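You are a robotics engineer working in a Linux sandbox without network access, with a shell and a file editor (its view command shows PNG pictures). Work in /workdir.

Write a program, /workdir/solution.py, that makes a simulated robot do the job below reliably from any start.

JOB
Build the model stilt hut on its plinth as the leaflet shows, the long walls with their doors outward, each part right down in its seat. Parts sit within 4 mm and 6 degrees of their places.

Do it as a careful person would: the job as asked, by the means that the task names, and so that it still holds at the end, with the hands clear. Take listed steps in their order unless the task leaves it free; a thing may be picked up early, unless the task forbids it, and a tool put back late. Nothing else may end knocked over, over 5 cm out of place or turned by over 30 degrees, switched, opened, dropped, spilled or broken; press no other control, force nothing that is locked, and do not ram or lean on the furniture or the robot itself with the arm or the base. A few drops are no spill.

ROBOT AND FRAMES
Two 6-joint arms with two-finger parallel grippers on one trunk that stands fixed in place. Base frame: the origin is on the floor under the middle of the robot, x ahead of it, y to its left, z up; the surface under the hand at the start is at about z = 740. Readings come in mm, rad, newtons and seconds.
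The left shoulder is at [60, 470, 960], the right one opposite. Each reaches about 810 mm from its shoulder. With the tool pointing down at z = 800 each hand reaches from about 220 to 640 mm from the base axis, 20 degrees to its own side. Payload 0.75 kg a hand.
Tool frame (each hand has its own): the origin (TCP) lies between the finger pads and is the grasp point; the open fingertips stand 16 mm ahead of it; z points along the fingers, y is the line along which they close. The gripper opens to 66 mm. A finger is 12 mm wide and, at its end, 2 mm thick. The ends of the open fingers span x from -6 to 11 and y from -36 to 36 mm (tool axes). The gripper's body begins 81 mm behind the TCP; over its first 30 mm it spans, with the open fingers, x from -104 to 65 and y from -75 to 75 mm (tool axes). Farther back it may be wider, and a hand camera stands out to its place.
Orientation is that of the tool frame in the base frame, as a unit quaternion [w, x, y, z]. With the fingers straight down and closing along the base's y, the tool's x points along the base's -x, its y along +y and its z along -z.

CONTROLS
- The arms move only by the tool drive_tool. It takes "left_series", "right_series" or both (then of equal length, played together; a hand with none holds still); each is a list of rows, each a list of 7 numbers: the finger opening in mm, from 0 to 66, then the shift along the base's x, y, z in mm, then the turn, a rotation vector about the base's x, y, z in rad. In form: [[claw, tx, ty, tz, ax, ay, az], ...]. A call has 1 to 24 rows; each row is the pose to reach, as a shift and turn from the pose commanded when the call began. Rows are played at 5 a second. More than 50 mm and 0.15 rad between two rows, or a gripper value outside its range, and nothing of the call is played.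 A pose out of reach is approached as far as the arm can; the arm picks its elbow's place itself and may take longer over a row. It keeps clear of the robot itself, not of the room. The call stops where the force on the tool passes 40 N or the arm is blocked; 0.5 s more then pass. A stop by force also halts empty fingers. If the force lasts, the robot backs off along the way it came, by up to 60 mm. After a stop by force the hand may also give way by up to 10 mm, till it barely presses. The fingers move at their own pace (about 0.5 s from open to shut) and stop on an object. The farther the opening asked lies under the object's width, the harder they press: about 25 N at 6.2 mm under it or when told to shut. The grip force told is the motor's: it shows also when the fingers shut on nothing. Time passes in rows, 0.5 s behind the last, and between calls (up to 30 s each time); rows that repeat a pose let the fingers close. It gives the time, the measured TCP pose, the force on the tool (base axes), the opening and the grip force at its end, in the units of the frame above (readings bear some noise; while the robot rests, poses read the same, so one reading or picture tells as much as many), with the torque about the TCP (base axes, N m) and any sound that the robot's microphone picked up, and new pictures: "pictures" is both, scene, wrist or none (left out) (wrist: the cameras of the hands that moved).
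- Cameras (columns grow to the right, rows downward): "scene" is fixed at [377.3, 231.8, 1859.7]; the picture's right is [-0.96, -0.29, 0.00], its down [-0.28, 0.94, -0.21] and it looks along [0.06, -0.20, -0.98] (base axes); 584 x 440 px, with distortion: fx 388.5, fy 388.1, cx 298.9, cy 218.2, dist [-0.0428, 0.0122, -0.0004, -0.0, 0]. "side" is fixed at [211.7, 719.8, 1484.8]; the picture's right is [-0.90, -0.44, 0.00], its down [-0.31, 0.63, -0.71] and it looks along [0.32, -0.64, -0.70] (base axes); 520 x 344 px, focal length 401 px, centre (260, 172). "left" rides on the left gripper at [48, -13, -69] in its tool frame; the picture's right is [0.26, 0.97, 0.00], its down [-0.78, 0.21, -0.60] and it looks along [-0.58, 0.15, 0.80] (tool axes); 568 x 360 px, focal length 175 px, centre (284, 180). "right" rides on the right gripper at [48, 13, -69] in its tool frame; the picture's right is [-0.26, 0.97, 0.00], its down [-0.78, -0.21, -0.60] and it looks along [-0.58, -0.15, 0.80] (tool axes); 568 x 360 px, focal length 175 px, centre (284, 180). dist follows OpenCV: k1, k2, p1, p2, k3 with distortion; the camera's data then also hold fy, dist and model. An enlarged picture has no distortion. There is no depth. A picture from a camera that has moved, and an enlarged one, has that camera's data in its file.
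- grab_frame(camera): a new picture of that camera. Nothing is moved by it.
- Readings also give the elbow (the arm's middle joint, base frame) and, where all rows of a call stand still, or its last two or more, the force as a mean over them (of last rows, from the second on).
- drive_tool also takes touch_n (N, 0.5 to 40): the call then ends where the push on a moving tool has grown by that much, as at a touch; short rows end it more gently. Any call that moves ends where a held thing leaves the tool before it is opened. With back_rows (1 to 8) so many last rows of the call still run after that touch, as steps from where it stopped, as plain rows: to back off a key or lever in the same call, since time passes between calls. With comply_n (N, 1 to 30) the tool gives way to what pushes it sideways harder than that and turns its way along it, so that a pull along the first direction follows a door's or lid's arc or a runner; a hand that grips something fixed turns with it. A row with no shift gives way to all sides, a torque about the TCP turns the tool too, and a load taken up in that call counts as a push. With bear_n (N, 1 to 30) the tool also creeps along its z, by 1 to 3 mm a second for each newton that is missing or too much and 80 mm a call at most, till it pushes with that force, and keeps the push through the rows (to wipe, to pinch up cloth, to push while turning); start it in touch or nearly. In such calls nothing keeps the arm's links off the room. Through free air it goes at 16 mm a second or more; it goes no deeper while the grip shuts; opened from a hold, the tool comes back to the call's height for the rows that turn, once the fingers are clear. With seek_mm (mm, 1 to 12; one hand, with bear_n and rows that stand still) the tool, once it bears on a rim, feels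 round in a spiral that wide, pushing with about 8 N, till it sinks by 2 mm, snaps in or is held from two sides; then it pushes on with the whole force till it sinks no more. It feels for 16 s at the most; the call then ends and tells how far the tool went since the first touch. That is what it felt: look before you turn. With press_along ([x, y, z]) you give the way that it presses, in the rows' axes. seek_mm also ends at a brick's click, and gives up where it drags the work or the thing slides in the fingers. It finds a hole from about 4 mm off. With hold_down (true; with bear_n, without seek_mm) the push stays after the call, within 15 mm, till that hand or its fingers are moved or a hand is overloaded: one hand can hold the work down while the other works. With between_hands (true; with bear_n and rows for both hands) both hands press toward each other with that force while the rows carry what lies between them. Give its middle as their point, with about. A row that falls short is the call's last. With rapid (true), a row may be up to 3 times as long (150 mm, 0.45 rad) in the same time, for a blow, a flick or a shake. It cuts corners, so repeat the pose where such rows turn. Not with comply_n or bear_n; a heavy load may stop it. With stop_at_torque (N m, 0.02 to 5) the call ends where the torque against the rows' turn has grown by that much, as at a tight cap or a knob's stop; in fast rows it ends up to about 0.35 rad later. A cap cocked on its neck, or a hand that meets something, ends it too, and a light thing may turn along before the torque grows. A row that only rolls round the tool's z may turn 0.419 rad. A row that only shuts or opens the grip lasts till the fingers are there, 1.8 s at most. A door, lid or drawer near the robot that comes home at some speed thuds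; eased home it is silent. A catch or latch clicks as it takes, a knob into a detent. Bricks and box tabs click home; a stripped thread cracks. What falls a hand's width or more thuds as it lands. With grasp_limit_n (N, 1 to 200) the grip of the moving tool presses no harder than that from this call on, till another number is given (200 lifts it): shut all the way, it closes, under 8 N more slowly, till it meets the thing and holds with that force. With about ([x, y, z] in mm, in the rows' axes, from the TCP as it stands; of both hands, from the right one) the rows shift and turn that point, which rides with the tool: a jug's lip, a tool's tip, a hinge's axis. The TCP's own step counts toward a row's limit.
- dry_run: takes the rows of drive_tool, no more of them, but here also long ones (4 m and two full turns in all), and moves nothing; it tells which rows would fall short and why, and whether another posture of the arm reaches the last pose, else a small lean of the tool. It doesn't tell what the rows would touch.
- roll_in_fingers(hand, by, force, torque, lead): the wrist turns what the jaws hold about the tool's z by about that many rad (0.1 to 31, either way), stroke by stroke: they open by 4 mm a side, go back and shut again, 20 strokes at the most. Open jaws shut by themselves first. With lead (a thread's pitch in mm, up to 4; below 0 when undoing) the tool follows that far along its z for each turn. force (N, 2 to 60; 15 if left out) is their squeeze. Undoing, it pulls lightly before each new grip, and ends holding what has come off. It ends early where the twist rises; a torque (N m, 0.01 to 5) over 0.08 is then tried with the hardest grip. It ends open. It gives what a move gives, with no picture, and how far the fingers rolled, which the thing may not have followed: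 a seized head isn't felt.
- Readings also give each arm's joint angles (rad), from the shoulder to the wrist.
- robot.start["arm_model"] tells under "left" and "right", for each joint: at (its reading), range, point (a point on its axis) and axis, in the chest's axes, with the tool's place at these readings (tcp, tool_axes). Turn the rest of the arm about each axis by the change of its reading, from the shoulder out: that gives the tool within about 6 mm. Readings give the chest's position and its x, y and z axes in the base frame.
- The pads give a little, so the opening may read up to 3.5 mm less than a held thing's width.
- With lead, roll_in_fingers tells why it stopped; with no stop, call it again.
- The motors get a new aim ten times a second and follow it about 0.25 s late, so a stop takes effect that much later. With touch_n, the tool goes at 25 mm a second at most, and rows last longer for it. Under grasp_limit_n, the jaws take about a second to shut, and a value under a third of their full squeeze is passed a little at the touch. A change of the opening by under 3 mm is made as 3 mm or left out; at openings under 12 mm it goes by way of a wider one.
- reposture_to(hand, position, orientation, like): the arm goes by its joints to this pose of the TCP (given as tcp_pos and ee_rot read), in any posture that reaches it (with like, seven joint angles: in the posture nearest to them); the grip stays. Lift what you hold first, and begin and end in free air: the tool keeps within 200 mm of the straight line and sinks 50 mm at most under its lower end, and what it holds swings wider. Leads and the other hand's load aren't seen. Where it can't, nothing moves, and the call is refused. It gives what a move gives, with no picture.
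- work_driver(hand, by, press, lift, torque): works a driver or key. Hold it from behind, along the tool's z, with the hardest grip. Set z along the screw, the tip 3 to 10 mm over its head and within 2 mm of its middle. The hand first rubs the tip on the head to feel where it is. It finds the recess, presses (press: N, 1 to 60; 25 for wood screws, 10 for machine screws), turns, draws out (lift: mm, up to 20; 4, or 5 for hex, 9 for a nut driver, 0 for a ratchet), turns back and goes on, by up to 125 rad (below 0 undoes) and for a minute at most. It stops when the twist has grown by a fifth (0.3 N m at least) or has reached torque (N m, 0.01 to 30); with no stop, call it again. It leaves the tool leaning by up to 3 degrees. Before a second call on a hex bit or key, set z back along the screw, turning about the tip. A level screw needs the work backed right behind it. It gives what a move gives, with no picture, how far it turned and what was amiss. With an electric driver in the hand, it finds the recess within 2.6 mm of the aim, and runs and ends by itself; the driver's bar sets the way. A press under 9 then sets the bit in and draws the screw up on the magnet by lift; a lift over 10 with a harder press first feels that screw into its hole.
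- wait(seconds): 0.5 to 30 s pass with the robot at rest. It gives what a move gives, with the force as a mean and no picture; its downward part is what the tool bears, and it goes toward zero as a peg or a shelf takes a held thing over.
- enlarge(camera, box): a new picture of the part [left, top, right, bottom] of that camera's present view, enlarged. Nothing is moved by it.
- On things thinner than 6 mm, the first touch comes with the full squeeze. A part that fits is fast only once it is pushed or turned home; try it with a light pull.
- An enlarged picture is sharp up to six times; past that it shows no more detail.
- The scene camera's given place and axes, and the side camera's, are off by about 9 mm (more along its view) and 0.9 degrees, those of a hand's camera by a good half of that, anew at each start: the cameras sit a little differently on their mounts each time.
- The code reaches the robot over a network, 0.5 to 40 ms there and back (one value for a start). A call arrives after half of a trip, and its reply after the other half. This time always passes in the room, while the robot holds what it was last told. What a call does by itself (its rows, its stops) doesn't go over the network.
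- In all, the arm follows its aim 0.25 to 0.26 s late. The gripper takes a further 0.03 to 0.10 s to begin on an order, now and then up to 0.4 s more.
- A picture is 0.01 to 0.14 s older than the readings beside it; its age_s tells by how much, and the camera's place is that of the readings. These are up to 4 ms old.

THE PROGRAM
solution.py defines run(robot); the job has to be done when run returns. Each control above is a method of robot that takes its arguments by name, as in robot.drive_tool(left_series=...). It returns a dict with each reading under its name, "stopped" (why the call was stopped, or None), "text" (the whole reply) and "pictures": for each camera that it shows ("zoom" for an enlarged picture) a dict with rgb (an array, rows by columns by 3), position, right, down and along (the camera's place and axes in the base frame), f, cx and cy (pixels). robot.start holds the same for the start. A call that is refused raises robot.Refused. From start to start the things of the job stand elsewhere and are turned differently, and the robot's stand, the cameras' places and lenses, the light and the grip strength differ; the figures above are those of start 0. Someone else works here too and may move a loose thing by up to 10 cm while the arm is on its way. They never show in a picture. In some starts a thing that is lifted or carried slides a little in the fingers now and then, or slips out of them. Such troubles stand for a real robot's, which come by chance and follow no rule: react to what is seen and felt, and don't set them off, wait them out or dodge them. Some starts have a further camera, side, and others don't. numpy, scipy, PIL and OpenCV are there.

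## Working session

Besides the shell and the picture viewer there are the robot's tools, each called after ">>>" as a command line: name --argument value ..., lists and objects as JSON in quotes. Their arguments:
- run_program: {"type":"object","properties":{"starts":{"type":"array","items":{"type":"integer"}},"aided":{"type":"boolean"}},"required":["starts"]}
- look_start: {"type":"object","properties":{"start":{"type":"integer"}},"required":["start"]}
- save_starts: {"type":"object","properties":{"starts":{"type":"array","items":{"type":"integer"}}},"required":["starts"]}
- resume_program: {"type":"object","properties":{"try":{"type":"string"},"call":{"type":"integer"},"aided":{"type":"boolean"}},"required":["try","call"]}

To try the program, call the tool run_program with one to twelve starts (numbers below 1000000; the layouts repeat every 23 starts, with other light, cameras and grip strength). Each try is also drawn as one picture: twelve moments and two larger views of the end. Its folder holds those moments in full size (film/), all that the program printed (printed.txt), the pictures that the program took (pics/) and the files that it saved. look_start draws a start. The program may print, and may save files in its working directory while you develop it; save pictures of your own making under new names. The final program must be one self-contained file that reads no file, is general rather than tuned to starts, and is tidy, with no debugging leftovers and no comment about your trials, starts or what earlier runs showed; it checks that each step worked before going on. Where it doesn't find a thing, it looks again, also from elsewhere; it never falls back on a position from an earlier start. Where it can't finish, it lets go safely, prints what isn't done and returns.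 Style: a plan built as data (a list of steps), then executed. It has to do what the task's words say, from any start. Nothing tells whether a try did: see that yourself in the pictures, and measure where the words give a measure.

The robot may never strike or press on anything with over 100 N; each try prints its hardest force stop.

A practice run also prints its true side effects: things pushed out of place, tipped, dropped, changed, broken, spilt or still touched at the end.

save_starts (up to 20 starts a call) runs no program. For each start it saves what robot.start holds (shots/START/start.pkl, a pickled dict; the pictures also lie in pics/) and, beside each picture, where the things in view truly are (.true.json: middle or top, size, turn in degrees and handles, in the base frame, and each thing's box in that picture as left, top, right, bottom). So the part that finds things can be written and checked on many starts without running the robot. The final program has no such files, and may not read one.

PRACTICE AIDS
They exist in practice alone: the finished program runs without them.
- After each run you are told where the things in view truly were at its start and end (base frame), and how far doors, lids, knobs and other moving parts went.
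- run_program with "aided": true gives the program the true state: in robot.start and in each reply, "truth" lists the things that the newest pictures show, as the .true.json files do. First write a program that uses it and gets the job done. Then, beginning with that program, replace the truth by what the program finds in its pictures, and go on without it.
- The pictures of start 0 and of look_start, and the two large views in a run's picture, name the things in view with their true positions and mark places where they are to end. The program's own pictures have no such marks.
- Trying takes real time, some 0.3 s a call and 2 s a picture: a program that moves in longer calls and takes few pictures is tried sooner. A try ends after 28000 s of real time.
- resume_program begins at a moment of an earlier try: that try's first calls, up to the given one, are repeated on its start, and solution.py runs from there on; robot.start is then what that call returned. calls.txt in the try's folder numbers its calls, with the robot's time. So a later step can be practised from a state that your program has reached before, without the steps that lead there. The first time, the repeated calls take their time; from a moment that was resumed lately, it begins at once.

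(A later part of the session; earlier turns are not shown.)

```bash
cd /workdir && cat dev/m9_hand.py
```

```text
from m8_plan import *
# ---------------------------------------------------------------- what one hand can do

FIRM, SOFT = 200, 1
DROOP = 16.0


def eased(first, last, rows):
    """So many steps between two sets of joint angles, shorter ones at both ends."""
    steps = np.minimum(np.minimum(np.arange(1, rows + 3), np.arange(rows + 2, 0, -1)), 3)
    return list(first + np.outer(np.cumsum(steps) / steps.sum(), last - first))


def overlap(part, tool):
    """How far the fingertips reach down past the top of a part."""
    return part.corners[:, 2].max() - placed_fingers(tool[None], [20])[0, :, 2].min()


class Opening:
    """Where a seat's opening may truly be, sideways of where it is seen, given the tries that have missed it."""

    GUESSES = np.array([(x, y, 0) for x in range(-9, 10) for y in range(-9, 10)]) / 3

    def __init__(self, seat):
        self.gates, self.push, self.inside = seat.gates, seat.push, seat.gates[-1][0] - 3.2
        self.odds = (1 + np.square(self.GUESSES).sum(1) / 4) ** -3

    def passes(self, offsets, play):
        return 1 / (1 + np.square((self.GUESSES - offsets[..., None, :])[..., :2] / play).sum(-1) ** 2)

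    def likeliest(self):
        return self.GUESSES[(math.prod(self.passes(self.GUESSES, play) for _, play in self.gates) @ self.odds).argmax()]

    def missed(self, offset, height):
        """Takes in that a try at an offset has ended at a height; tells whether one of the gates accounts for that."""
        if height > self.gates[0][0] + 3:
            return False
        for level, play in self.gates:
            through = height < level - 2.2 and level > self.gates[-1][0]
            self.odds *= 0.1 + (self.passes(offset, play) if through else 1 - self.passes(offset, play))
            if not through:
                return True


class Hand(Arm):
    def __init__(self, site, name):
        super().__init__(site.robot, name)
        self.site, self.held, self.squeeze = site, None, FIRM
        self.parking = self.aimed((80, 250, 1080), -85, 0, 0)

    def aimed(self, position, heading, tilt, roll):
        """A tool pose given for the left hand, in degrees, mirrored for the right one."""
        s = self.side
        return pose(np.multiply(position, (1, s, 1)), rot_z(s * heading * DEG) @ rot_y(math.pi - tilt * DEG) @ rot_z(s * roll * DEG))

    def relief(self, *without):
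        return Relief([thing for thing in self.site.things if thing is not self.held and thing not in without] + [PLATFORM])

    def intrusion(self, relief, tools, margin, opening=0.0, droop=1.0):
        """By how much the hand and what it holds, which may slide down by so much, would have to rise to be clear at each pose."""
        need = hand_lift(relief, self, tools, np.full(len(tools), max(self.width, opening)), margin)
        if self.held:
            need = np.maximum(need, relief.lift(placed(tools @ self.held.local, self.held.shape.start), margin, droop))
        return need

    # ---- moving

    def send(self, commands, **options):
        stopped = super().send(commands, **options)
        if self.held and self.width < 3:
            part, self.held = self.held, None
            self.site.forget(part)
            raise Trouble(f"the {part.name} has slipped out of the fingers")
        return stopped

    def crossing(self, first, last):
        tools = [self.kinematics.forward(q) for q in np.linspace(first, last, 9)]
        gaps = np.array([gap_between(a, b) for a, b in zip(tools, tools[1:])])
        pace = max(np.linalg.norm(gaps[:, :3], axis=1).max() / 42, np.linalg.norm(gaps[:, 3:], axis=1).max() / 0.125)
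        return eased(first, last, math.ceil(8 * pace))

    def route(self, goal, opening):
        """Joint angles that lead up, and those that lead across and down to a pose, no higher than it takes to clear everything."""
        relief, ends = self.relief(), (self.hand.world, goal)
        for level in np.arange(min(end[2, 3] for end in ends), 1150, 12):
            rises = [np.linspace(0, h, math.ceil(h / 14) + 1) for h in (max(level - end[2, 3], 0) for end in ends)]
            up, down = (np.array([lifted(self, end, h) for h in rise]) for end, rise in zip(ends, rises))
            first, last = (np.clip(self.joints(leg), LOWEST, HIGHEST) for leg in (up, down))
            across = self.crossing(first[-1], last[-1])
            tools = np.array([self.truth.tool(q) for q in np.linspace(first[-1], last[-1], 2 * len(across))])
            drawn_in = [tool for tool in down if norm(tool[:2, 3] - goal[:2, 3]) > 2]
            if (self.intrusion(relief, tools, 12, opening, DROOP).max() < -8
                    and (not drawn_in or self.intrusion(relief, np.array(drawn_in), 2, opening).max() < 0)):
                return [*first[1:], *first[1:][-1:]], [*across, *last[1:][-1:], *last[-2::-1]]
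        raise Trouble("there is no free way for the hand")

    def travel(self, goal, opening=None):
        """Goes to a pose over all that stands in between; the fingers take a new opening once they are up."""
        opening = self.opening if opening is None else float(np.clip(opening, 0, WIDEST))
        (up, onward), self.bias = self.route(goal, opening), np.eye(4)
        if up and opening != self.opening:
            self.unhindered(self.follow(up))
            up = []
        self.opening = opening
        self.unhindered(self.follow(up + onward, hold=1))
        if self.astray:
            self.repost(self.commanded)

    def unhindered(self, stopped):
        if stopped:
            raise Trouble(f"the {self.name} hand was stopped on its way")

    def move(self, goal, pace=5.0, learn=True):
        """Moves the tool along a straight line, by so many mm a row."""
        start = self.hand.world
        gap = gap_between(start, goal)
        count = math.ceil(max(norm(gap[:3]) / pace, norm(gap[3:]) / 0.05, 0.1))
        self.unhindered(self.follow([self.joints(blend(start, goal, (i + 1) / count)) for i in range(count)], learn))

    def rise(self, height):
        self.move(lifted(self, self.hand.world, height), learn=False)

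    def care(self, points):
        """How much each shift and turn of the tool matters when these points of it have to meet their places."""
        return 1 / np.array([0.4, 0.4, 1.2, 0.7 * DEG, 0.7 * DEG, min(0.8 * DEG, 0.8 / (norm(points[0] - points[-1]) + 1))])

    def miss(self, goal, points):
        return np.linalg.norm((apply(goal, points) - apply(self.hand.world, points))[:, :2], axis=1).max()

    def hover(self, goal, points, within, tries=4):
        """Creeps down to a pose till some points of the tool lie near enough to their places sideways."""
        while tries > 0:
            above = self.hand.world[2, 3] - goal[2, 3]
            if self.miss(goal, points) < within and -1.5 < above < 1.5:
                return
            self.unhindered(self.creep(raised(goal, max(0.45 * above * (above > 5), above - 14)), points.mean(0), self.care(points)))
            tries -= above < 5 or self.hand.world[2, 3] - goal[2, 3] > max(0.85 * above, above - 6)
            note("  hover", self.miss(goal, points), self.hand.world[2, 3] - goal[2, 3])  # dev

    def lower(self, goal, points, past=0.0, push=6.5):
        """Goes down in short steps to a pose or so far past it; tells how far above it the hand has come to rest."""
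        above = aim = self.hand.world[2, 3] - goal[2, 3]
        for _ in range(30):
            if above < 0.7 - past or above - aim >= push or aim <= -past - 3.5:
                break
            before, aim = above, max(min(aim, above) - 3.0, min(-past, aim - 1.5))
            stopped = self.creep(raised(goal, aim), points.mean(0), self.care(points) * (1, 1, 2, 1, 1, 1), learn=False)
            above = self.hand.world[2, 3] - goal[2, 3]
            note("  lower", aim, apply(self.hand.world, points.mean(0)) - apply(goal, points.mean(0)), gap_between(goal, self.hand.world)[3:] / DEG, np.array(self.reply[self.name + "_contact_force"]), stopped)  # dev
            if stopped:
                break
            if above > before + 1:
                aim = above
        return above

    def haul(self, shift):
        """Drags what the fingers hold across the table, leading the soft joints by the pull that it takes."""
        start, way, pull = self.hand.world, unit(shift), 3 * unit(shift)
        for _ in range(int(norm(shift) / 2) + 20):
            done = (self.hand.world[:3, 3] - start[:3, 3]) @ way
            if done > norm(shift) - 1.5 or norm(pull) > 22 or self.width < 3:
                break
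            goal = shifted(start, min(done + 4, norm(shift)) * way)
            q = self.joints(goal)
            lead = self.slack.leads(q, np.sign(self.joints(shifted(goal, way)) - q), 0.0)
            self.unhindered(self.send([q + lead + pull @ self.kinematics.jacobian(q)[:3] / STIFFNESS] * 2))
            pull += np.clip(0.25 * (goal[:3, 3] - self.hand.world[:3, 3]), -1, 1)
            note("  haul", done, pull, gap_between(goal, self.hand.world) * [1, 1, 1, 57, 57, 57], self.width, np.array(self.reply[self.name + "_contact_force"]))  # dev
        self.relax()

    def sweep(self, shift):
        """Pushes a light thing along with the fingertips and leaves it."""
        for step in (shift, -8 * unit(shift)):
            self.move(shifted(self.hand.world, step), learn=False)
        self.rise(60)

    def relax(self):
        """Stops pushing on what the hand touches."""
        self.send([self.q + self.slack.leads(self.q, np.zeros(6), self.commanded - self.q)])

    def set_opening(self, opening):
        self.opening = float(np.clip(opening, 0, WIDEST))
        self.send([self.commanded] * 2)

    def set_squeeze(self, newtons):
        if newtons != self.squeeze:
            self.squeeze = newtons
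            self.send([self.commanded] * 4, grasp_limit_n=newtons)

    def park(self):
        if norm(self.hand.world[:3, 3] - self.parking[:3, 3]) > 60:
            self.travel(self.parking)

    # ---- looking

    def look(self, point, sought, *doubts):
        """Corrects the poses of the hand, of the things near a point and, within the first doubt that will do, of the sought one.

        Tells how well the sought one's edges agree, and notes other things whose edges don't."""
        site = self.site
        shots = [site.hand_shot(self), site.hand_shot(self, point, 2.2)]
        known = [thing for thing in site.things if thing.name != "leaflet" and thing is not sought
                 and norm(thing.middle - point) < 170 + thing.shape.radius]
        others, given = site.things + self.fingers + [site.table], {thing: thing.local for thing in known + [sought]}
        free = {self.hand: spread(1.2, 0.3)}
        for thing in known:
            if thing.parent is None:
                free[thing] = planar(thing, 1.0, 0.3) if thing is site.plinth else planar(thing, 2.0, 2.0)
            elif thing is not self.held:
                thing.local, free[thing] = thing.home, spread(0.5, 0.5, 0.3, 0.6)
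        if known:
            Fit([(shots[0], known)], free, others).settle((6,))
        best = (-1.0,)
        for doubt in doubts:
            sought.local = given[sought]
            alone = Fit([(shot, [sought]) for shot in shots], {sought: doubt}, others, 3.0)
            support = alone.search((4.0, 2.0), 400, 200).settle((5, 3)).support(sought)[0]
            note("  alone", support, twist_between(given[sought], sought.local) * [1, 1, 1, 57, 57, 57])  # dev
            if support > best[0] + 0.06:
                best = support, sought.local, doubt
            if support > 0.9:
                break
        sought.local = given[sought]
        fit = Fit([(shot, known + [sought]) for shot in shots], {**free, sought: best[2]}, others)
        sought.local = best[1]
        support = fit.settle((4, 3)).support(sought)[0]
        sought.vote = hue_vote(shots[1], sought, others)
        support *= sought.vote > -0.65
        show("look", fit)  # dev
        note("  each", [(t.name, t.parent is site.plinth, round(float(s), 2), int(n)) for t in known for s, n in [fit.support(t)] if n > 10 and s < 0.65])  # dev
        amiss = [thing for thing in known for share, count in [fit.support(thing)] if count > 40 and share < 0.35]
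        site.suspects += [thing for thing in amiss if thing not in site.suspects]
        for thing in amiss + [sought] * int(support < 0.45):
            thing.local = given[thing]
        seen, sought.doubt = self.hand.local, fit.covariance(sought)
        if fit.support(*known, sought)[0] > 0.55:
            self.truth.learn(self.q, self.camera.world, fit.covariance(self.hand) + spread(0.7, 0.15))
            self.bias = inverse(self.truth.tool(self.q)) @ seen
        self.update()
        note("  look", sought.name, np.array(fit.support(sought)), "vote", sought.vote, "all", np.array(fit.support(*known)), "bias", twist_between(np.eye(4), self.bias) * [1, 1, 1, 57, 57, 57], "sd", np.sqrt(np.diag(fit.covariance(sought))) * [1, 1, 1, 57, 57, 57])  # dev
        return support

    def behold(self, part, point, doubt):
        """Looks at a part that rests somewhere and may be so far off its pose, or askew; tells whether it is there."""
        level, askew = planar(part, doubt, 1.2 * doubt), planar(part, doubt, 1.2 * doubt, 0.7 * doubt, 1.3 * doubt)
        if part.parent is not None:
            level, askew = spread(0.7, 0.7), spread(0.7, 0.7, 0.3, doubt)
        part.support = self.look(point, part, level, askew)
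        if part.name == "deck" and part.support > 0.55:
            if wrong_way_up(self.site.hand_shot(self, part.middle, 2.2), part, self.site.things + self.fingers):
                part.local = part.local @ pose((0, 0, DECK_TOP), rot_y(math.pi))
                note("  OVERTURNED")  # dev
        part.home, part.sure = part.local, part.support > 0.55
        return part.sure

    def plain_view(self, tool):
        """A pose near this one in which the held part stands out well against what lies behind it."""
        part, site = self.held, self.site
        tools = np.array([lifted(self, shifted(tool, (x, y, 0)), z) for z in (0, 25) for x in (0, -24, 24) for y in (0, -24, 24)])
        fair = np.isfinite(strain(self, tools)) & (self.intrusion(self.relief(), tools, 7) < 0)
        shot = Shot(site.lenses[self.name], self.camera)
        outline = Outline(shot, [part], self.fingers)
        pixels = np.vstack([outline.pixel + step * outline.across for step in (-7, -3, 3, 7)])
        best = np.inf, tools[0]
        for option in tools[fair] if len(pixels) else ():
            shot.frame = Frame(option @ self.camera.local)
            behind = Hits(shot, [thing for thing in site.things if thing is not part], pixels).material
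            alike = (behind != UNKNOWN) & (abs(PALETTE[behind] - PALETTE[part.shape.solids[0].material]).max(1) < 40)
            best = min(best, (alike.mean() + 0.0005 * norm(option[:3, 3] - tool[:3, 3]), option), key=lambda item: item[0])
        return best[1]

    # ---- taking and putting

    def free_opening(self, relief, tool, width, most):
        """The widest opening up to so much over a width at which the fingers keep clear at a pose."""
        for extra in np.arange(most, 5, -2.0):
            opening = min(width + extra, WIDEST)
            if relief.lift(placed_fingers(tool[None], [opening]), 3, 0.0)[0] < 0:
                return opening
        return min(width + 5, WIDEST)

    def close_on(self, thing, entry, width, over):
        """Comes down from so far above a tool pose, given in a thing's frame, and shuts the fingers on so much of a width."""
        relief, pads = self.relief(thing), PAD_MIDDLE[None]
        opening = self.free_opening(relief, thing.world @ entry, width, 21)
        self.travel(lifted(self, thing.world @ entry, over + 22), opening)
        for doubt, height in ((5.0, over + 6), (1.5, min(over, 7))):
            if not self.behold(thing, apply(thing.world @ entry, PAD_MIDDLE), doubt):
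                raise Trouble(f"the {thing.name} isn't where it was")
            if np.isinf(rate_tools(self, self.relief(thing), (thing.world @ entry)[None], np.array([width + 7]), 20, 2.5, 0.4)[0][0]):
                raise Trouble(f"there is no room to take the {thing.name} this way")
            self.hover(raised(thing.world @ entry, height), pads, 1.5)
        if self.lower(thing.world @ entry, pads) > 3:
            raise Trouble(f"the fingers don't get down to the {thing.name}")
        self.set_opening(0)
        note("  gripped", self.width, width, twist_between(thing.world @ entry, self.hand.world))  # dev
        if not -4.5 < self.width - width < 2.5:
            self.set_opening(opening)
            raise Trouble(f"the fingers don't hold the {thing.name}")

    def get_beside(self, thing, tool, opening):
        """Brings the fingers down beside a thing, to a tool pose given in its frame."""
        self.travel(lifted(self, thing.world @ tool, 45), opening)
        if not self.behold(thing, apply(thing.world @ tool, TIP), 5.0):
            raise Trouble(f"the {thing.name} isn't where it was")
        self.hover(raised(thing.world @ tool, 18), TIP[None], 1.5)
        if self.lower(thing.world @ tool, TIP[None]) > 3:
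            raise Trouble(f"the fingers don't get down beside the {thing.name}")

    def pick(self, part, grasp, entry, width):
        self.close_on(part, entry, width, overlap(part, part.world @ entry))
        off = twist_between(part.world @ entry, self.hand.world) * (1, 0, 1, 0, 1, 0)
        self.held, part.parent, part.local = part, self.hand, inverse(grasp @ nudge(off))
        part.doubt = self.play(0.7, 1.5, 0.3, 0.6) * (1 if np.allclose(grasp, entry) else 6)
        part.was = part.local  # dev
        self.rise(20)

    def play(self, shift, turn, across=0.1, askew=0.2):
        """The covariance of the held part's pose if it slides and turns so much between the pads."""
        sizes = [shift, across, shift, askew * DEG, turn * DEG, askew * DEG]
        return carried(np.diag(np.square(sizes)), inverse(self.held.local) @ pose(PAD_MIDDLE))

    def holding(self, place):
        """The tool pose that puts the held part at a place."""
        return place @ inverse(self.held.local)

    def see_hold(self, *plays):
        """Finds how the part sits in the fingers now, having moved there by any of so many mm and degrees; tells whether it could."""
        part = self.held
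        doubts = [part.doubt + self.play(*play) for play in plays]
        seen = self.look(apply(part.world, part.shape.middle * (1, 1, 0.3)), part, *doubts) > 0.45
        note("  in hand", twist_between(part.was, part.local) * [1, 1, 1, 57, 57, 57])  # dev
        return seen

    def check_hold(self, *plays):
        if not self.see_hold(*plays):
            raise Trouble(f"the {self.held.name} doesn't sit in the fingers as it should")
        if self.site.plinth in self.site.suspects:
            raise Trouble("the plinth isn't where it was")

    def bring(self, place):
        """Carries the held part to over a place and looks how it sits in the fingers."""
        self.travel(self.plain_view(lifted(self, self.holding(place), 16)))
        self.check_hold((0.1, 0.2), (4, 10))

    def align(self, aim, feet, within):
        """Brings these points of the held part just over their places, in the pose that aim tells as the pictures show it."""
        self.move(lifted(self, self.holding(aim()), 12))
        self.hover(self.holding(raised(aim(), 6)), apply(self.held.local, feet), 2 * within, 2)
        self.check_hold((0.05, 0.1, 0.03, 0.05), (3, 6))
        self.hover(self.holding(raised(aim(), 2.2)), apply(self.held.local, feet), within)

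    def sink(self, place, feet, past=0.0, push=6.5):
        """Lowers the held part to a place; tells how far above it it has come to rest."""
        return self.lower(self.holding(place), apply(self.held.local, feet), past, push)

    def peck(self, place, feet, opening):
        """Tries the held part on a seat, each time where its opening most likely is; tells how far above the place it ends."""
        part, inside = self.held, opening.inside
        for attempt in range(6):
            aim = place @ pose(opening.likeliest())
            if attempt:
                self.rise(2.5)
                self.hover(self.holding(raised(aim, max(height + 2.2, inside + 5))), apply(part.local, feet), 0.6, 3)
            height = self.sink(raised(aim, inside), feet, 0.0, opening.push) + inside
            offset = (apply(inverse(place) @ part.world, feet) - feet).mean(0)
            note("  peck", opening.likeliest()[:2], offset, height)  # dev
            if height < inside + 1.5 or not opening.missed(offset, height):
                break
        return height

    def release(self):
        part = self.held
        self.relax()
        self.held = None
        part.attach(None)
        self.let_go(part)

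    def let_go(self, part):
        self.set_opening(self.free_opening(self.relief(part), self.hand.world, self.width + 0.5, 17))
        self.set_squeeze(FIRM)
        if part.name == "flag" and not clear_of_itself("flag", part.world, (inverse(part.world) @ self.hand.world)[None], [self.width])[0]:
            self.move(self.hand.world @ DRAWN_BACK, learn=False)
        self.rise(overlap(part, self.hand.world) + 8)

    def put_down(self, place, tilt):
        """Sets the held part down at a place, where it is to sink back from a tilt."""
        part, middle = self.held, self.held.shape.middle[None]
        self.bring(place)
        self.align(lambda: place, middle, 2.5)
        above = self.sink(place, middle, 1.5)
        note("  rests", above)  # dev
        self.release()
        part.local, part.tumbled = place @ inverse(tilt), False
        if not self.behold(part, part.middle, 3.0 + 4 * lean_of(tilt)):
            raise Trouble(f"the {part.name} hasn't stayed where it was put")

    def feel_down(self, place):
        """Puts the held part down by touch, where it may not be seen well."""
        part = self.held
        self.travel(lifted(self, self.holding(place), 45))
        self.see_hold((0.5, 1), (4, 10), (10, 25, 1, 3))
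        self.move(lifted(self, self.holding(place), 25))
        self.sink(place, part.shape.middle[None], 10.0)
        self.release()
        part.local, part.sure = place, False

    def press(self, part, touch):
        """Pushes a part down to its home with the shut fingertips; touch is their pose in its frame."""
        self.travel(lifted(self, part.world @ touch, 25), 0.0)
        self.look(apply(part.world @ touch, TIP), part, spread(0.7, 0.7, 1, 1))
        self.hover(raised(part.world @ touch, 3), TIP[None], 1.2)
        rise = apply(part.local @ touch, TIP)[2] - apply(part.home @ touch, TIP)[2]
        above = self.lower(raised(part.world @ touch, -rise), TIP[None], 1.0, 5.5)
        note("  pressed", rise, above)  # dev
        self.rise(20)
        self.set_opening(30)
```

```bash
cd /workdir && cat dev/m11_build.py
```

```text
from m10_choose import *
# ---------------------------------------------------------------- the job

TOUR = [((380, 300, 960), -30, 0, 0), ((420, 120, 950), -45, 25, 80), ((470, 200, 960), 0, 30, -100),
        ((400, 60, 950), -80, 30, 0), ((450, 250, 950), -20, 20, 160)]
SEARCH = [((480, 260, 960), 0, 0, 0), ((480, 260, 960), -90, 0, 0), ((400, 330, 960), 90, 0, 0), ((330, 230, 1000), -40, 0, 180),
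          ((470, 60, 1000), -60, 25, 90)]
TALLEST = TABLE_Z + 125
UNWEDGED = 2.2  # how much higher a fingertip stays over the gap between two parts, lest it sticks in it


class Builder:
    def __init__(self, robot):
        self.site = Site(robot)
        self.hands = [Hand(self.site, name) for name in ("left", "right")]
        self.planner, self.stages = Planner(self.site, self.hands), leaflet_stages()
        self.seats, self.hauled = [seat for stage in self.stages for seat in stage], np.eye(4)
        self.laid = self.vain_searches = 0

    def use(self, hand):
        for other in self.hands:
            if other is not hand:
                other.park()
        return hand

    @property
    def loose(self):
        return [part for part in self.site.named(*KIT) if part.parent is not self.site.plinth]

    # ---- finding out where things are

    def survey(self):
        for hand in self.hands:
            hand.repost(hand.joints(hand.parking))
        self.site.things.clear()
        self.site.first_survey()
        return True

    def calibrate(self, hand):
        self.use(hand).travel(hand.aimed((400, 330, 1000), -20, 0, 0))
        sightings = 0
        for opening in (30, WIDEST):
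            hand.set_opening(opening)
            self.site.sight_fingers(hand)
        for view in TOUR:
            hand.travel(hand.aimed(*view))
            sightings += self.site.sight_room(hand)
        return sightings >= 3

    def go_to_see(self, part):
        """Takes a hand to where its camera has a good and new view of a part; tells which, if any."""
        def worth(option):
            hand, tool = option
            camera = Frame(tool @ hand.camera.local)
            shown = Outline(Shot(self.site.lenses[hand.name], camera), [part], self.site.things).weight.sum()
            return shown * min(norm(camera.world[:3, 3] - hand.camera.world[:3, 3]), 70)

        top = np.r_[part.middle[:2], max(part.corners[:, 2].max() + 30, TALLEST)]
        hand, tool = max(self.planner.pointings(top, (0, 40, 90, 150), 50, 10), key=worth, default=(None, None))
        if hand:
            self.use(hand).travel(tool, 50)
        return hand

    def examine(self):
        """Takes a close look at the doubtful parts and sets aside those that aren't clearly there."""
        for part in [part for part in self.loose if not part.sure]:
            hand = self.go_to_see(part)
            note("== examine", part.name, part.world[:3, 3])  # dev
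            if not (hand and hand.behold(part, part.middle, 5.0) and part.support > 0.72):
                note("  refuted")  # dev
                self.site.forget(part)
                self.site.refuted.append(part)

    def take_stock(self):
        """Brings the map up to date: from above and then, for what that doesn't show, with the hands' cameras."""
        site = self.site
        self.use(None)
        tints = site.panorama("scene", site.scene)
        site.follow_plinth(tints)
        site.check(tints)
        site.suspects = [thing for thing in site.suspects if thing.parent is site.plinth]
        for _ in range(3):
            site.complete(tints)
            refuted = len(site.refuted)
            self.examine()
            if len(site.refuted) == refuted:
                break
        for hand, view in itertools.product(self.hands, SEARCH) if self.vain_searches < 3 else ():
            if not site.whole:
                tool = hand.aimed(*view)
                self.use(hand).travel(lifted(hand, tool, max(hand.intrusion(hand.relief(), tool[None], 12, WIDEST)[0] + 30, 0)), WIDEST)
                note("== search", hand.name, view)  # dev
                if site.sight_room(hand):
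                    site.complete(site.panorama(hand.name, Frame(hand.camera.world)), hand.fingers)
                    self.examine()
        site.reinstate()
        self.vain_searches = 0 if site.whole else self.vain_searches + 1

    def empty_hands(self):
        for hand in self.hands:
            hand.set_squeeze(FIRM)
            hand.relax()
            if hand.held:
                hand.feel_down(self.planner.refuge(hand))
            elif hand.opening < hand.width - 2:
                hand.set_opening(hand.width + 8)

    def regroup(self):
        self.empty_hands()
        self.take_stock()

    def find_parts(self):
        self.take_stock()
        return True

    # ---- moving the plinth

    @property
    def origin(self):
        """Where the plinth would stand had the robot not moved it."""
        return self.site.plinth.world @ inverse(self.hauled)

    def clearances(self, rooms, but=()):
        """Carries that take loose parts out of these rooms."""
        parts = [part for part in self.loose if part.parent is None and part not in but and any(common_area(part, room) for room in rooms)]
        parts.sort(key=lambda part: min(norm(part.middle - room.middle) for room in rooms))
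        return (self.planner.aside(part, rooms) for part in parts)

    def slide_plinth(self, hand, point, shift, gap=0.0):
        """Takes a point of the plinth along with a hand that is at it, or so far from it, and keeps count of how far it has gone."""
        plinth, way = self.site.plinth, unit(shift)
        origin, before, start = self.origin, plinth.world, hand.hand.world[:3, 3] + gap * way
        try:
            hand.haul(shift + gap * way)
        finally:
            plinth.local = dragged(before, point, (hand.hand.world[:3, 3] - start) * (1, 1, 0))
            self.hauled = inverse(origin) @ plinth.world
        if gap:
            hand.move(shifted(hand.hand.world, -gap * way), learn=False)
        hand.let_go(plinth)
        self.take_stock()
        self.hauled = inverse(origin) @ plinth.world
        note("  hauled", gap_between(self.origin, plinth.world) * [1, 1, 1, 57, 57, 57])  # dev

    def drag(self, haul):
        note("== HAUL", haul.hand.name, "cost", haul.cost, "tilt", lean_of(-haul.grasp) / DEG, *haul.place, haul.part.world[:3, 3], yaw_of(haul.part.world) / DEG)  # dev
        self.use(haul.hand).close_on(haul.part, haul.grasp, haul.width, 7.0)
        self.slide_plinth(haul.hand, *haul.place)

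    def shove(self, push):
        note("== PUSH", push.hand.name, "cost", push.cost, "tilt", lean_of(-push.grasp) / DEG, push.place)  # dev
        self.use(push.hand).get_beside(push.part, shifted(push.grasp, -8 * unit(push.place @ push.part.world[:3, :3])), WIDEST)
        self.slide_plinth(push.hand, np.zeros(3), push.place, 8.0)

    def draw_plinth_near(self):
        haul = self.planner.nearer(self.origin, self.in_order(self.stages))
        if np.isinf(haul.cost):
            return True
        carries = list(self.clearances(self.planner.swept(*haul.place)))
        if not carries:
            self.drag(haul)
        elif np.isfinite(cheapest(carries).cost):
            self.make(cheapest(carries))
        else:
            raise Trouble("there is no room to draw the plinth nearer")
        return False

    def lay_ready(self):
        """Moves a part early if the hut would later be in the way of taking it or passing it on; tells whether none is left."""
        for seat, parts, things, cost in self.planner.awkward_seats(self.in_order(self.stages))[:4 * (self.laid < 5)]:
            at_once, by_plinth = (cheapest(carries) for carries in zip(*(self.planner.ready(seat, part, things) for part in parts)))
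            note("== ready", seat.label, cost, at_once.cost, by_plinth.cost)  # dev
            if min(at_once.cost, by_plinth.cost + RELAY_COST) < cost - 1:
                self.laid += 1
                if at_once.cost > by_plinth.cost + RELAY_COST:
                    self.make(by_plinth)
                    at_once = self.planner.ready(seat, by_plinth.part, things)[0]
                if np.isfinite(at_once.cost):
                    self.make(at_once)
                return False
        return True

    def return_plinth(self):
        if in_place(self.origin, self.site.plinth.world, 0.94):
            return True
        push = self.planner.homeward(self.origin)
        if np.isinf(push.cost):
            raise Trouble("the plinth can't be taken back")
        self.shove(push)
        return False

    # ---- seating parts

    def guided(self, seat, variant):
        """A seat's place, shifted and turned as the parts that guide it are seen to stand."""
        if not seat.guides:
            return self.site.plinth.world @ variant
        given = np.array([(x, y, variant[2, 3] + seat.depth) for _, (x, y) in seat.guides])
        seen = np.array([apply(guide.part.local @ inverse(guide.part.home), point) for (guide, _), point in zip(seat.guides, given)])
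        turn = rot_z(math.asin(np.cross(unit(given[1] - given[0]), unit(seen[1] - seen[0]))[2]))
        return self.site.plinth.world @ pose((seen.mean(0) - turn @ given.mean(0)) * (1, 1, 0), turn) @ variant

    def insert(self, hand, seat, variant):
        """Sinks the held part into its seat, as deep as the fingers have room for, and lets go once it is seen to be in."""
        part, opening = hand.held, Opening(seat)
        feet = np.array([apply(inverse(variant), (x, y, variant[2, 3])) for _, (x, y) in seat.guides] or [(0, 0, 0)])
        mouth = lambda: raised(self.guided(seat, variant), seat.depth)
        for _ in range(5):
            hand.bring(mouth())
            tool = hand.holding(self.guided(seat, variant))[None]
            (cost,), (lift,) = rate_tools(hand, hand.relief(), tool, np.array([hand.width + 5]), seat.depth + 8, seat.spare, 0.4)
            if np.isinf(cost):
                raise Trouble(f"there is no room to seat the {seat.label} as it is held")
            lift = min(lift + UNWEDGED, seat.spare) if lift > 2 else lift
            hand.align(mouth, feet, 0.8)
            hand.set_squeeze(SOFT if seat.tippy else FIRM)
            place, stop = self.guided(seat, variant), opening.inside if seat.tippy else lift
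            felt = hand.peck(place, feet, opening)
            if felt < opening.inside + 1.5 and not seat.tippy:
                felt = hand.sink(raised(place @ pose(opening.likeliest()), lift), feet, 1.5 * (lift == 0)) + lift
            hand.check_hold((0.3, 0.5), (2, 4))
            seen = apply(inverse(self.guided(seat, variant)) @ part.world, feet)
            note("  rests", felt, "seen", (seen - feet).round(1).tolist(), "lift", lift)  # dev
            if max(felt, seen[:, 2].max()) < max(stop + 2, 0.45 * seat.depth):
                break
            hand.rise(seat.depth - felt + 10)
            hand.set_squeeze(FIRM)
        else:
            raise Trouble(f"the {seat.label} doesn't go in")
        if stop > lift:
            hand.sink(raised(place @ pose(opening.likeliest()), lift + 0.5), feet, 0.0, seat.push)
        hand.release()
        part.parent, part.local, part.home, seat.part = self.site.plinth, variant, variant, part
        self.settle(hand, seat)

    def burdens(self, seat):
        """The filled seats whose parts are guided by this one's or lie over it."""
        return [other for other in self.seats if other.part and (
            seat in dict(other.guides) or other.place[2, 3] > seat.place[2, 3] and common_area(seat.part, other.part) > 400)]

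    def unseat(self, seat):
        """Takes the part of a seat, and those on it, for loose ones again."""
        while self.burdens(seat):
            self.unseat(self.burdens(seat)[0])
        seat.part.attach(None)
        seat.part.sure, seat.part = False, None

    def judge(self, hand, seat):
        """Looks at a seated part: how far it is off sideways and how far it stands proud, as shares of what may be."""
        part = seat.part
        part.local = part.home
        support = hand.look(part.middle, part, spread(0.7, 0.7, 1, 1), spread(1, 1.5, 6, 4), spread(5, 8, 8, 10))
        off = abs(twist_between(part.home, part.local)) / (2.2, 2.2, 1.8, 3 * DEG, 3 * DEG, 3 * DEG)
        off[5] *= part.name != "stilt"
        note("  seated", support, twist_between(part.home, part.local) * [1, 1, 1, 57, 57, 57])  # dev
        return (off[[0, 1, 5]].max(), off[2:5].max()) if support > 0.45 else (np.inf, np.inf)

    def settle(self, hand, seat):
        """Makes sure, from a second side if in doubt, that a part is right down in its seat; presses it home or takes it for loose."""
        part = seat.part
        for leniency, second in ((1.0, False), (1.2, True), (1.4, False), (1.6, True)):
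            if second:
                hand = self.go_to_see(part) or hand
            sideways, proud = self.judge(hand, seat)
            if max(sideways, proud) < leniency:
                return
            if leniency == 1.2 and sideways < 1.6 and not seat.tippy:
                top = apply(part.world, (0, 0, seat.top))
                for hand, tool in self.planner.pointings(top + 5 * UP, (0,), 0, 20)[:1]:
                    self.use(hand).press(part, inverse(part.world) @ raised(tool, -5))
        self.unseat(seat)
        raise Trouble(f"the {seat.label} isn't right in its seat")

    def follow_up(self):
        """Sees to the things that a look has found amiss."""
        site = self.site
        if any(thing.parent is not site.plinth for thing in site.suspects if thing in site.things):
            note("== suspects", [thing.name for thing in site.suspects])  # dev
            self.take_stock()
        for seat in self.seats[::-1]:
            if seat.part in site.suspects:
                note("== suspect", seat.label)  # dev
                self.verify(seat)
        site.suspects.clear()

    def verify(self, seat):
        """Goes to look at a seated part; one that lies under others only has to be there."""
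        hand = self.go_to_see(seat.part)
        if hand and not self.burdens(seat):
            self.settle(hand, seat)
        elif hand and np.isinf(self.judge(hand, seat)[0]) and seat.part.vote < -0.3:
            self.unseat(seat)
            raise Trouble(f"the {seat.label} has left its seat")

    def in_order(self, stages):
        """The empty seats of these steps of the leaflet, the farther ones of each first."""
        return [seat for stage in stages for seat in sorted(stage, key=lambda seat: -(self.site.plinth.world @ seat.place)[0, 3]) if not seat.part]

    def due(self):
        """The empty seats of the leaflet's first unfinished step, the parts for them, and the parts that lie on other things."""
        seats = next(seats for stage in self.stages if (seats := self.in_order([stage])))
        litter = [part for part in self.loose if part.parent is None and part.corners[:, 2].min() > TABLE_Z + 8
                  or common_area(part, self.site.plinth) > 150]
        return seats, [part for part in self.loose if part.name in {seat.kind for seat in seats}], sorted(litter, key=lambda part: -part.middle[2])

    def rake(self):
        """Strokes a part that is due, but can't be carried off, to where there is more room; tells whether there was one."""
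        _, wanted, litter = self.due()
        stroke = cheapest(self.planner.stroke(part) for part in litter + wanted if part.parent is None and not self.planner.aside(part).hand)
        if stroke.hand:
            note("== RAKE", stroke.part.name, stroke.hand.name, "cost", stroke.cost, stroke.place)  # dev
            self.use(stroke.hand).get_beside(stroke.part, stroke.grasp, stroke.width)
            stroke.hand.sweep(stroke.place)
            self.site.forget(stroke.part)
            self.take_stock()
        return stroke.hand is not None

    def next_carry(self):
        """The carry that best furthers the leaflet's first unfinished step; what lies on other things goes first."""
        planner, loose, (seats, wanted, litter) = self.planner, self.loose, self.due()
        fitting = lambda seat, parts: [part for part in parts if part.name == seat.kind]
        hemmed = [part for part in wanted if not planner.takes(part, STANDING, self.hands[0].relief(part), False)]
        around = lambda parts: [Body("room", CLEARING, upright(*part.middle[:2], TABLE_Z)) for part in parts]
        options = itertools.chain(
            (planner.toward(seat, litter) for seat in seats if len(litter) == 1 and fitting(seat, litter)),
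            (planner.aside(part) for part in litter),
            (planner.toward(seat, fitting(seat, loose)) for seat in seats),
            self.clearances(around(hemmed), wanted), self.clearances([HANDOVER] + around(wanted), wanted))
        return next((carry for carry in options if np.isfinite(carry.cost)), NO_CARRY)

    def make(self, carry):
        hand = self.use(carry.hand)
        note("==", carry.seat.label if carry.seat else "RELAY " + carry.part.name, hand.name, "cost", carry.cost, "tilt", lean_of(-carry.grasp) / DEG, "at", carry.grasp[:3, 3], "" if np.allclose(carry.grasp, carry.entry) else "LEANED", "" if lean_of(carry.part.world) < 0.1 else "FROM %d TO %d" % (lean_of(carry.part.world) / DEG, lean_of(carry.place) / DEG), "t", max(h.reply["t"] for h in self.hands))  # dev
        hand.pick(carry.part, carry.grasp, carry.entry, carry.width)
        if carry.seat:
            self.insert(hand, carry.seat, carry.place)
        else:
            hand.put_down(carry.place, carry.tilt)

    def build(self, count):
        """Makes one carry toward having so many parts in their seats; tells whether they are."""
        seated = lambda: sum(seat.part is not None for seat in self.seats) >= count
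        self.follow_up()
        if not seated():
            carry = self.next_carry()
            if carry.hand:
                self.make(carry)
            elif not self.rake() and self.draw_plinth_near():
                raise Trouble(f"no part can be brought to the place of the {self.in_order(self.stages)[0].label}")
        self.follow_up()
        return seated()

    def inspect(self):
        """Looks once more at all that lies on top; tells whether the hut is whole."""
        if not self.build(len(self.seats)):
            return False
        for seat in self.seats:
            if not self.burdens(seat):
                note("== inspect", seat.label)  # dev
                self.verify(seat)
        self.follow_up()
        return True

    def finish(self):
        self.empty_hands()
        self.use(None)
        return True


Step = collections.namedtuple("Step", "title act arguments")


def make_plan(builder):
    """The steps of the job; each one's act tells whether it is done, and is repeated till it is."""
    plan = [Step("look over the table", builder.survey, ())]
    plan += [Step(f"find out where the {hand.name} hand truly is", builder.calibrate, (hand,)) for hand in builder.hands]
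    plan += [Step("find all the parts", builder.find_parts, ()), Step("draw the plinth within reach", builder.draw_plinth_near, ()),
             Step("lay awkward parts ready", builder.lay_ready, ())]
    plan += [Step(f"seat part {i + 1} ({seat.kind})", builder.build, (i + 1,)) for i, seat in enumerate(builder.seats)]
    return plan + [Step("put the plinth back", builder.return_plinth, ()), Step("inspect the hut", builder.inspect, ()),
                   Step("take the hands clear", builder.finish, ())]


def carry_out(builder, step):
    """Repeats a step till it is done, regrouping after any trouble; tells whether it got done."""
    troubles, shaken = 0, False
    for _ in range(30):
        try:
            if shaken:
                builder.regroup()
            shaken, builder.planner.whim = False, 0.3 * troubles
            if step.act(*step.arguments):
                return True
        except (Trouble, builder.site.robot.Refused) as trouble:
            print(f"{step.title}: {trouble}")
            note("TROUBLE", trouble)  # dev
            troubles, shaken = troubles + 1, bool(builder.site.named("plinth"))
            if troubles > 8:
                break
    return False


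def run(robot):
    builder = Builder(robot)
    plan = make_plan(builder)
    for i, step in enumerate(plan):
        if not carry_out(builder, step):
            carry_out(builder, plan[-1])
            print("Not done:", "; ".join(left.title for left in plan[i:-1] or plan[-1:]))
            return
    print("The hut is built.")
```

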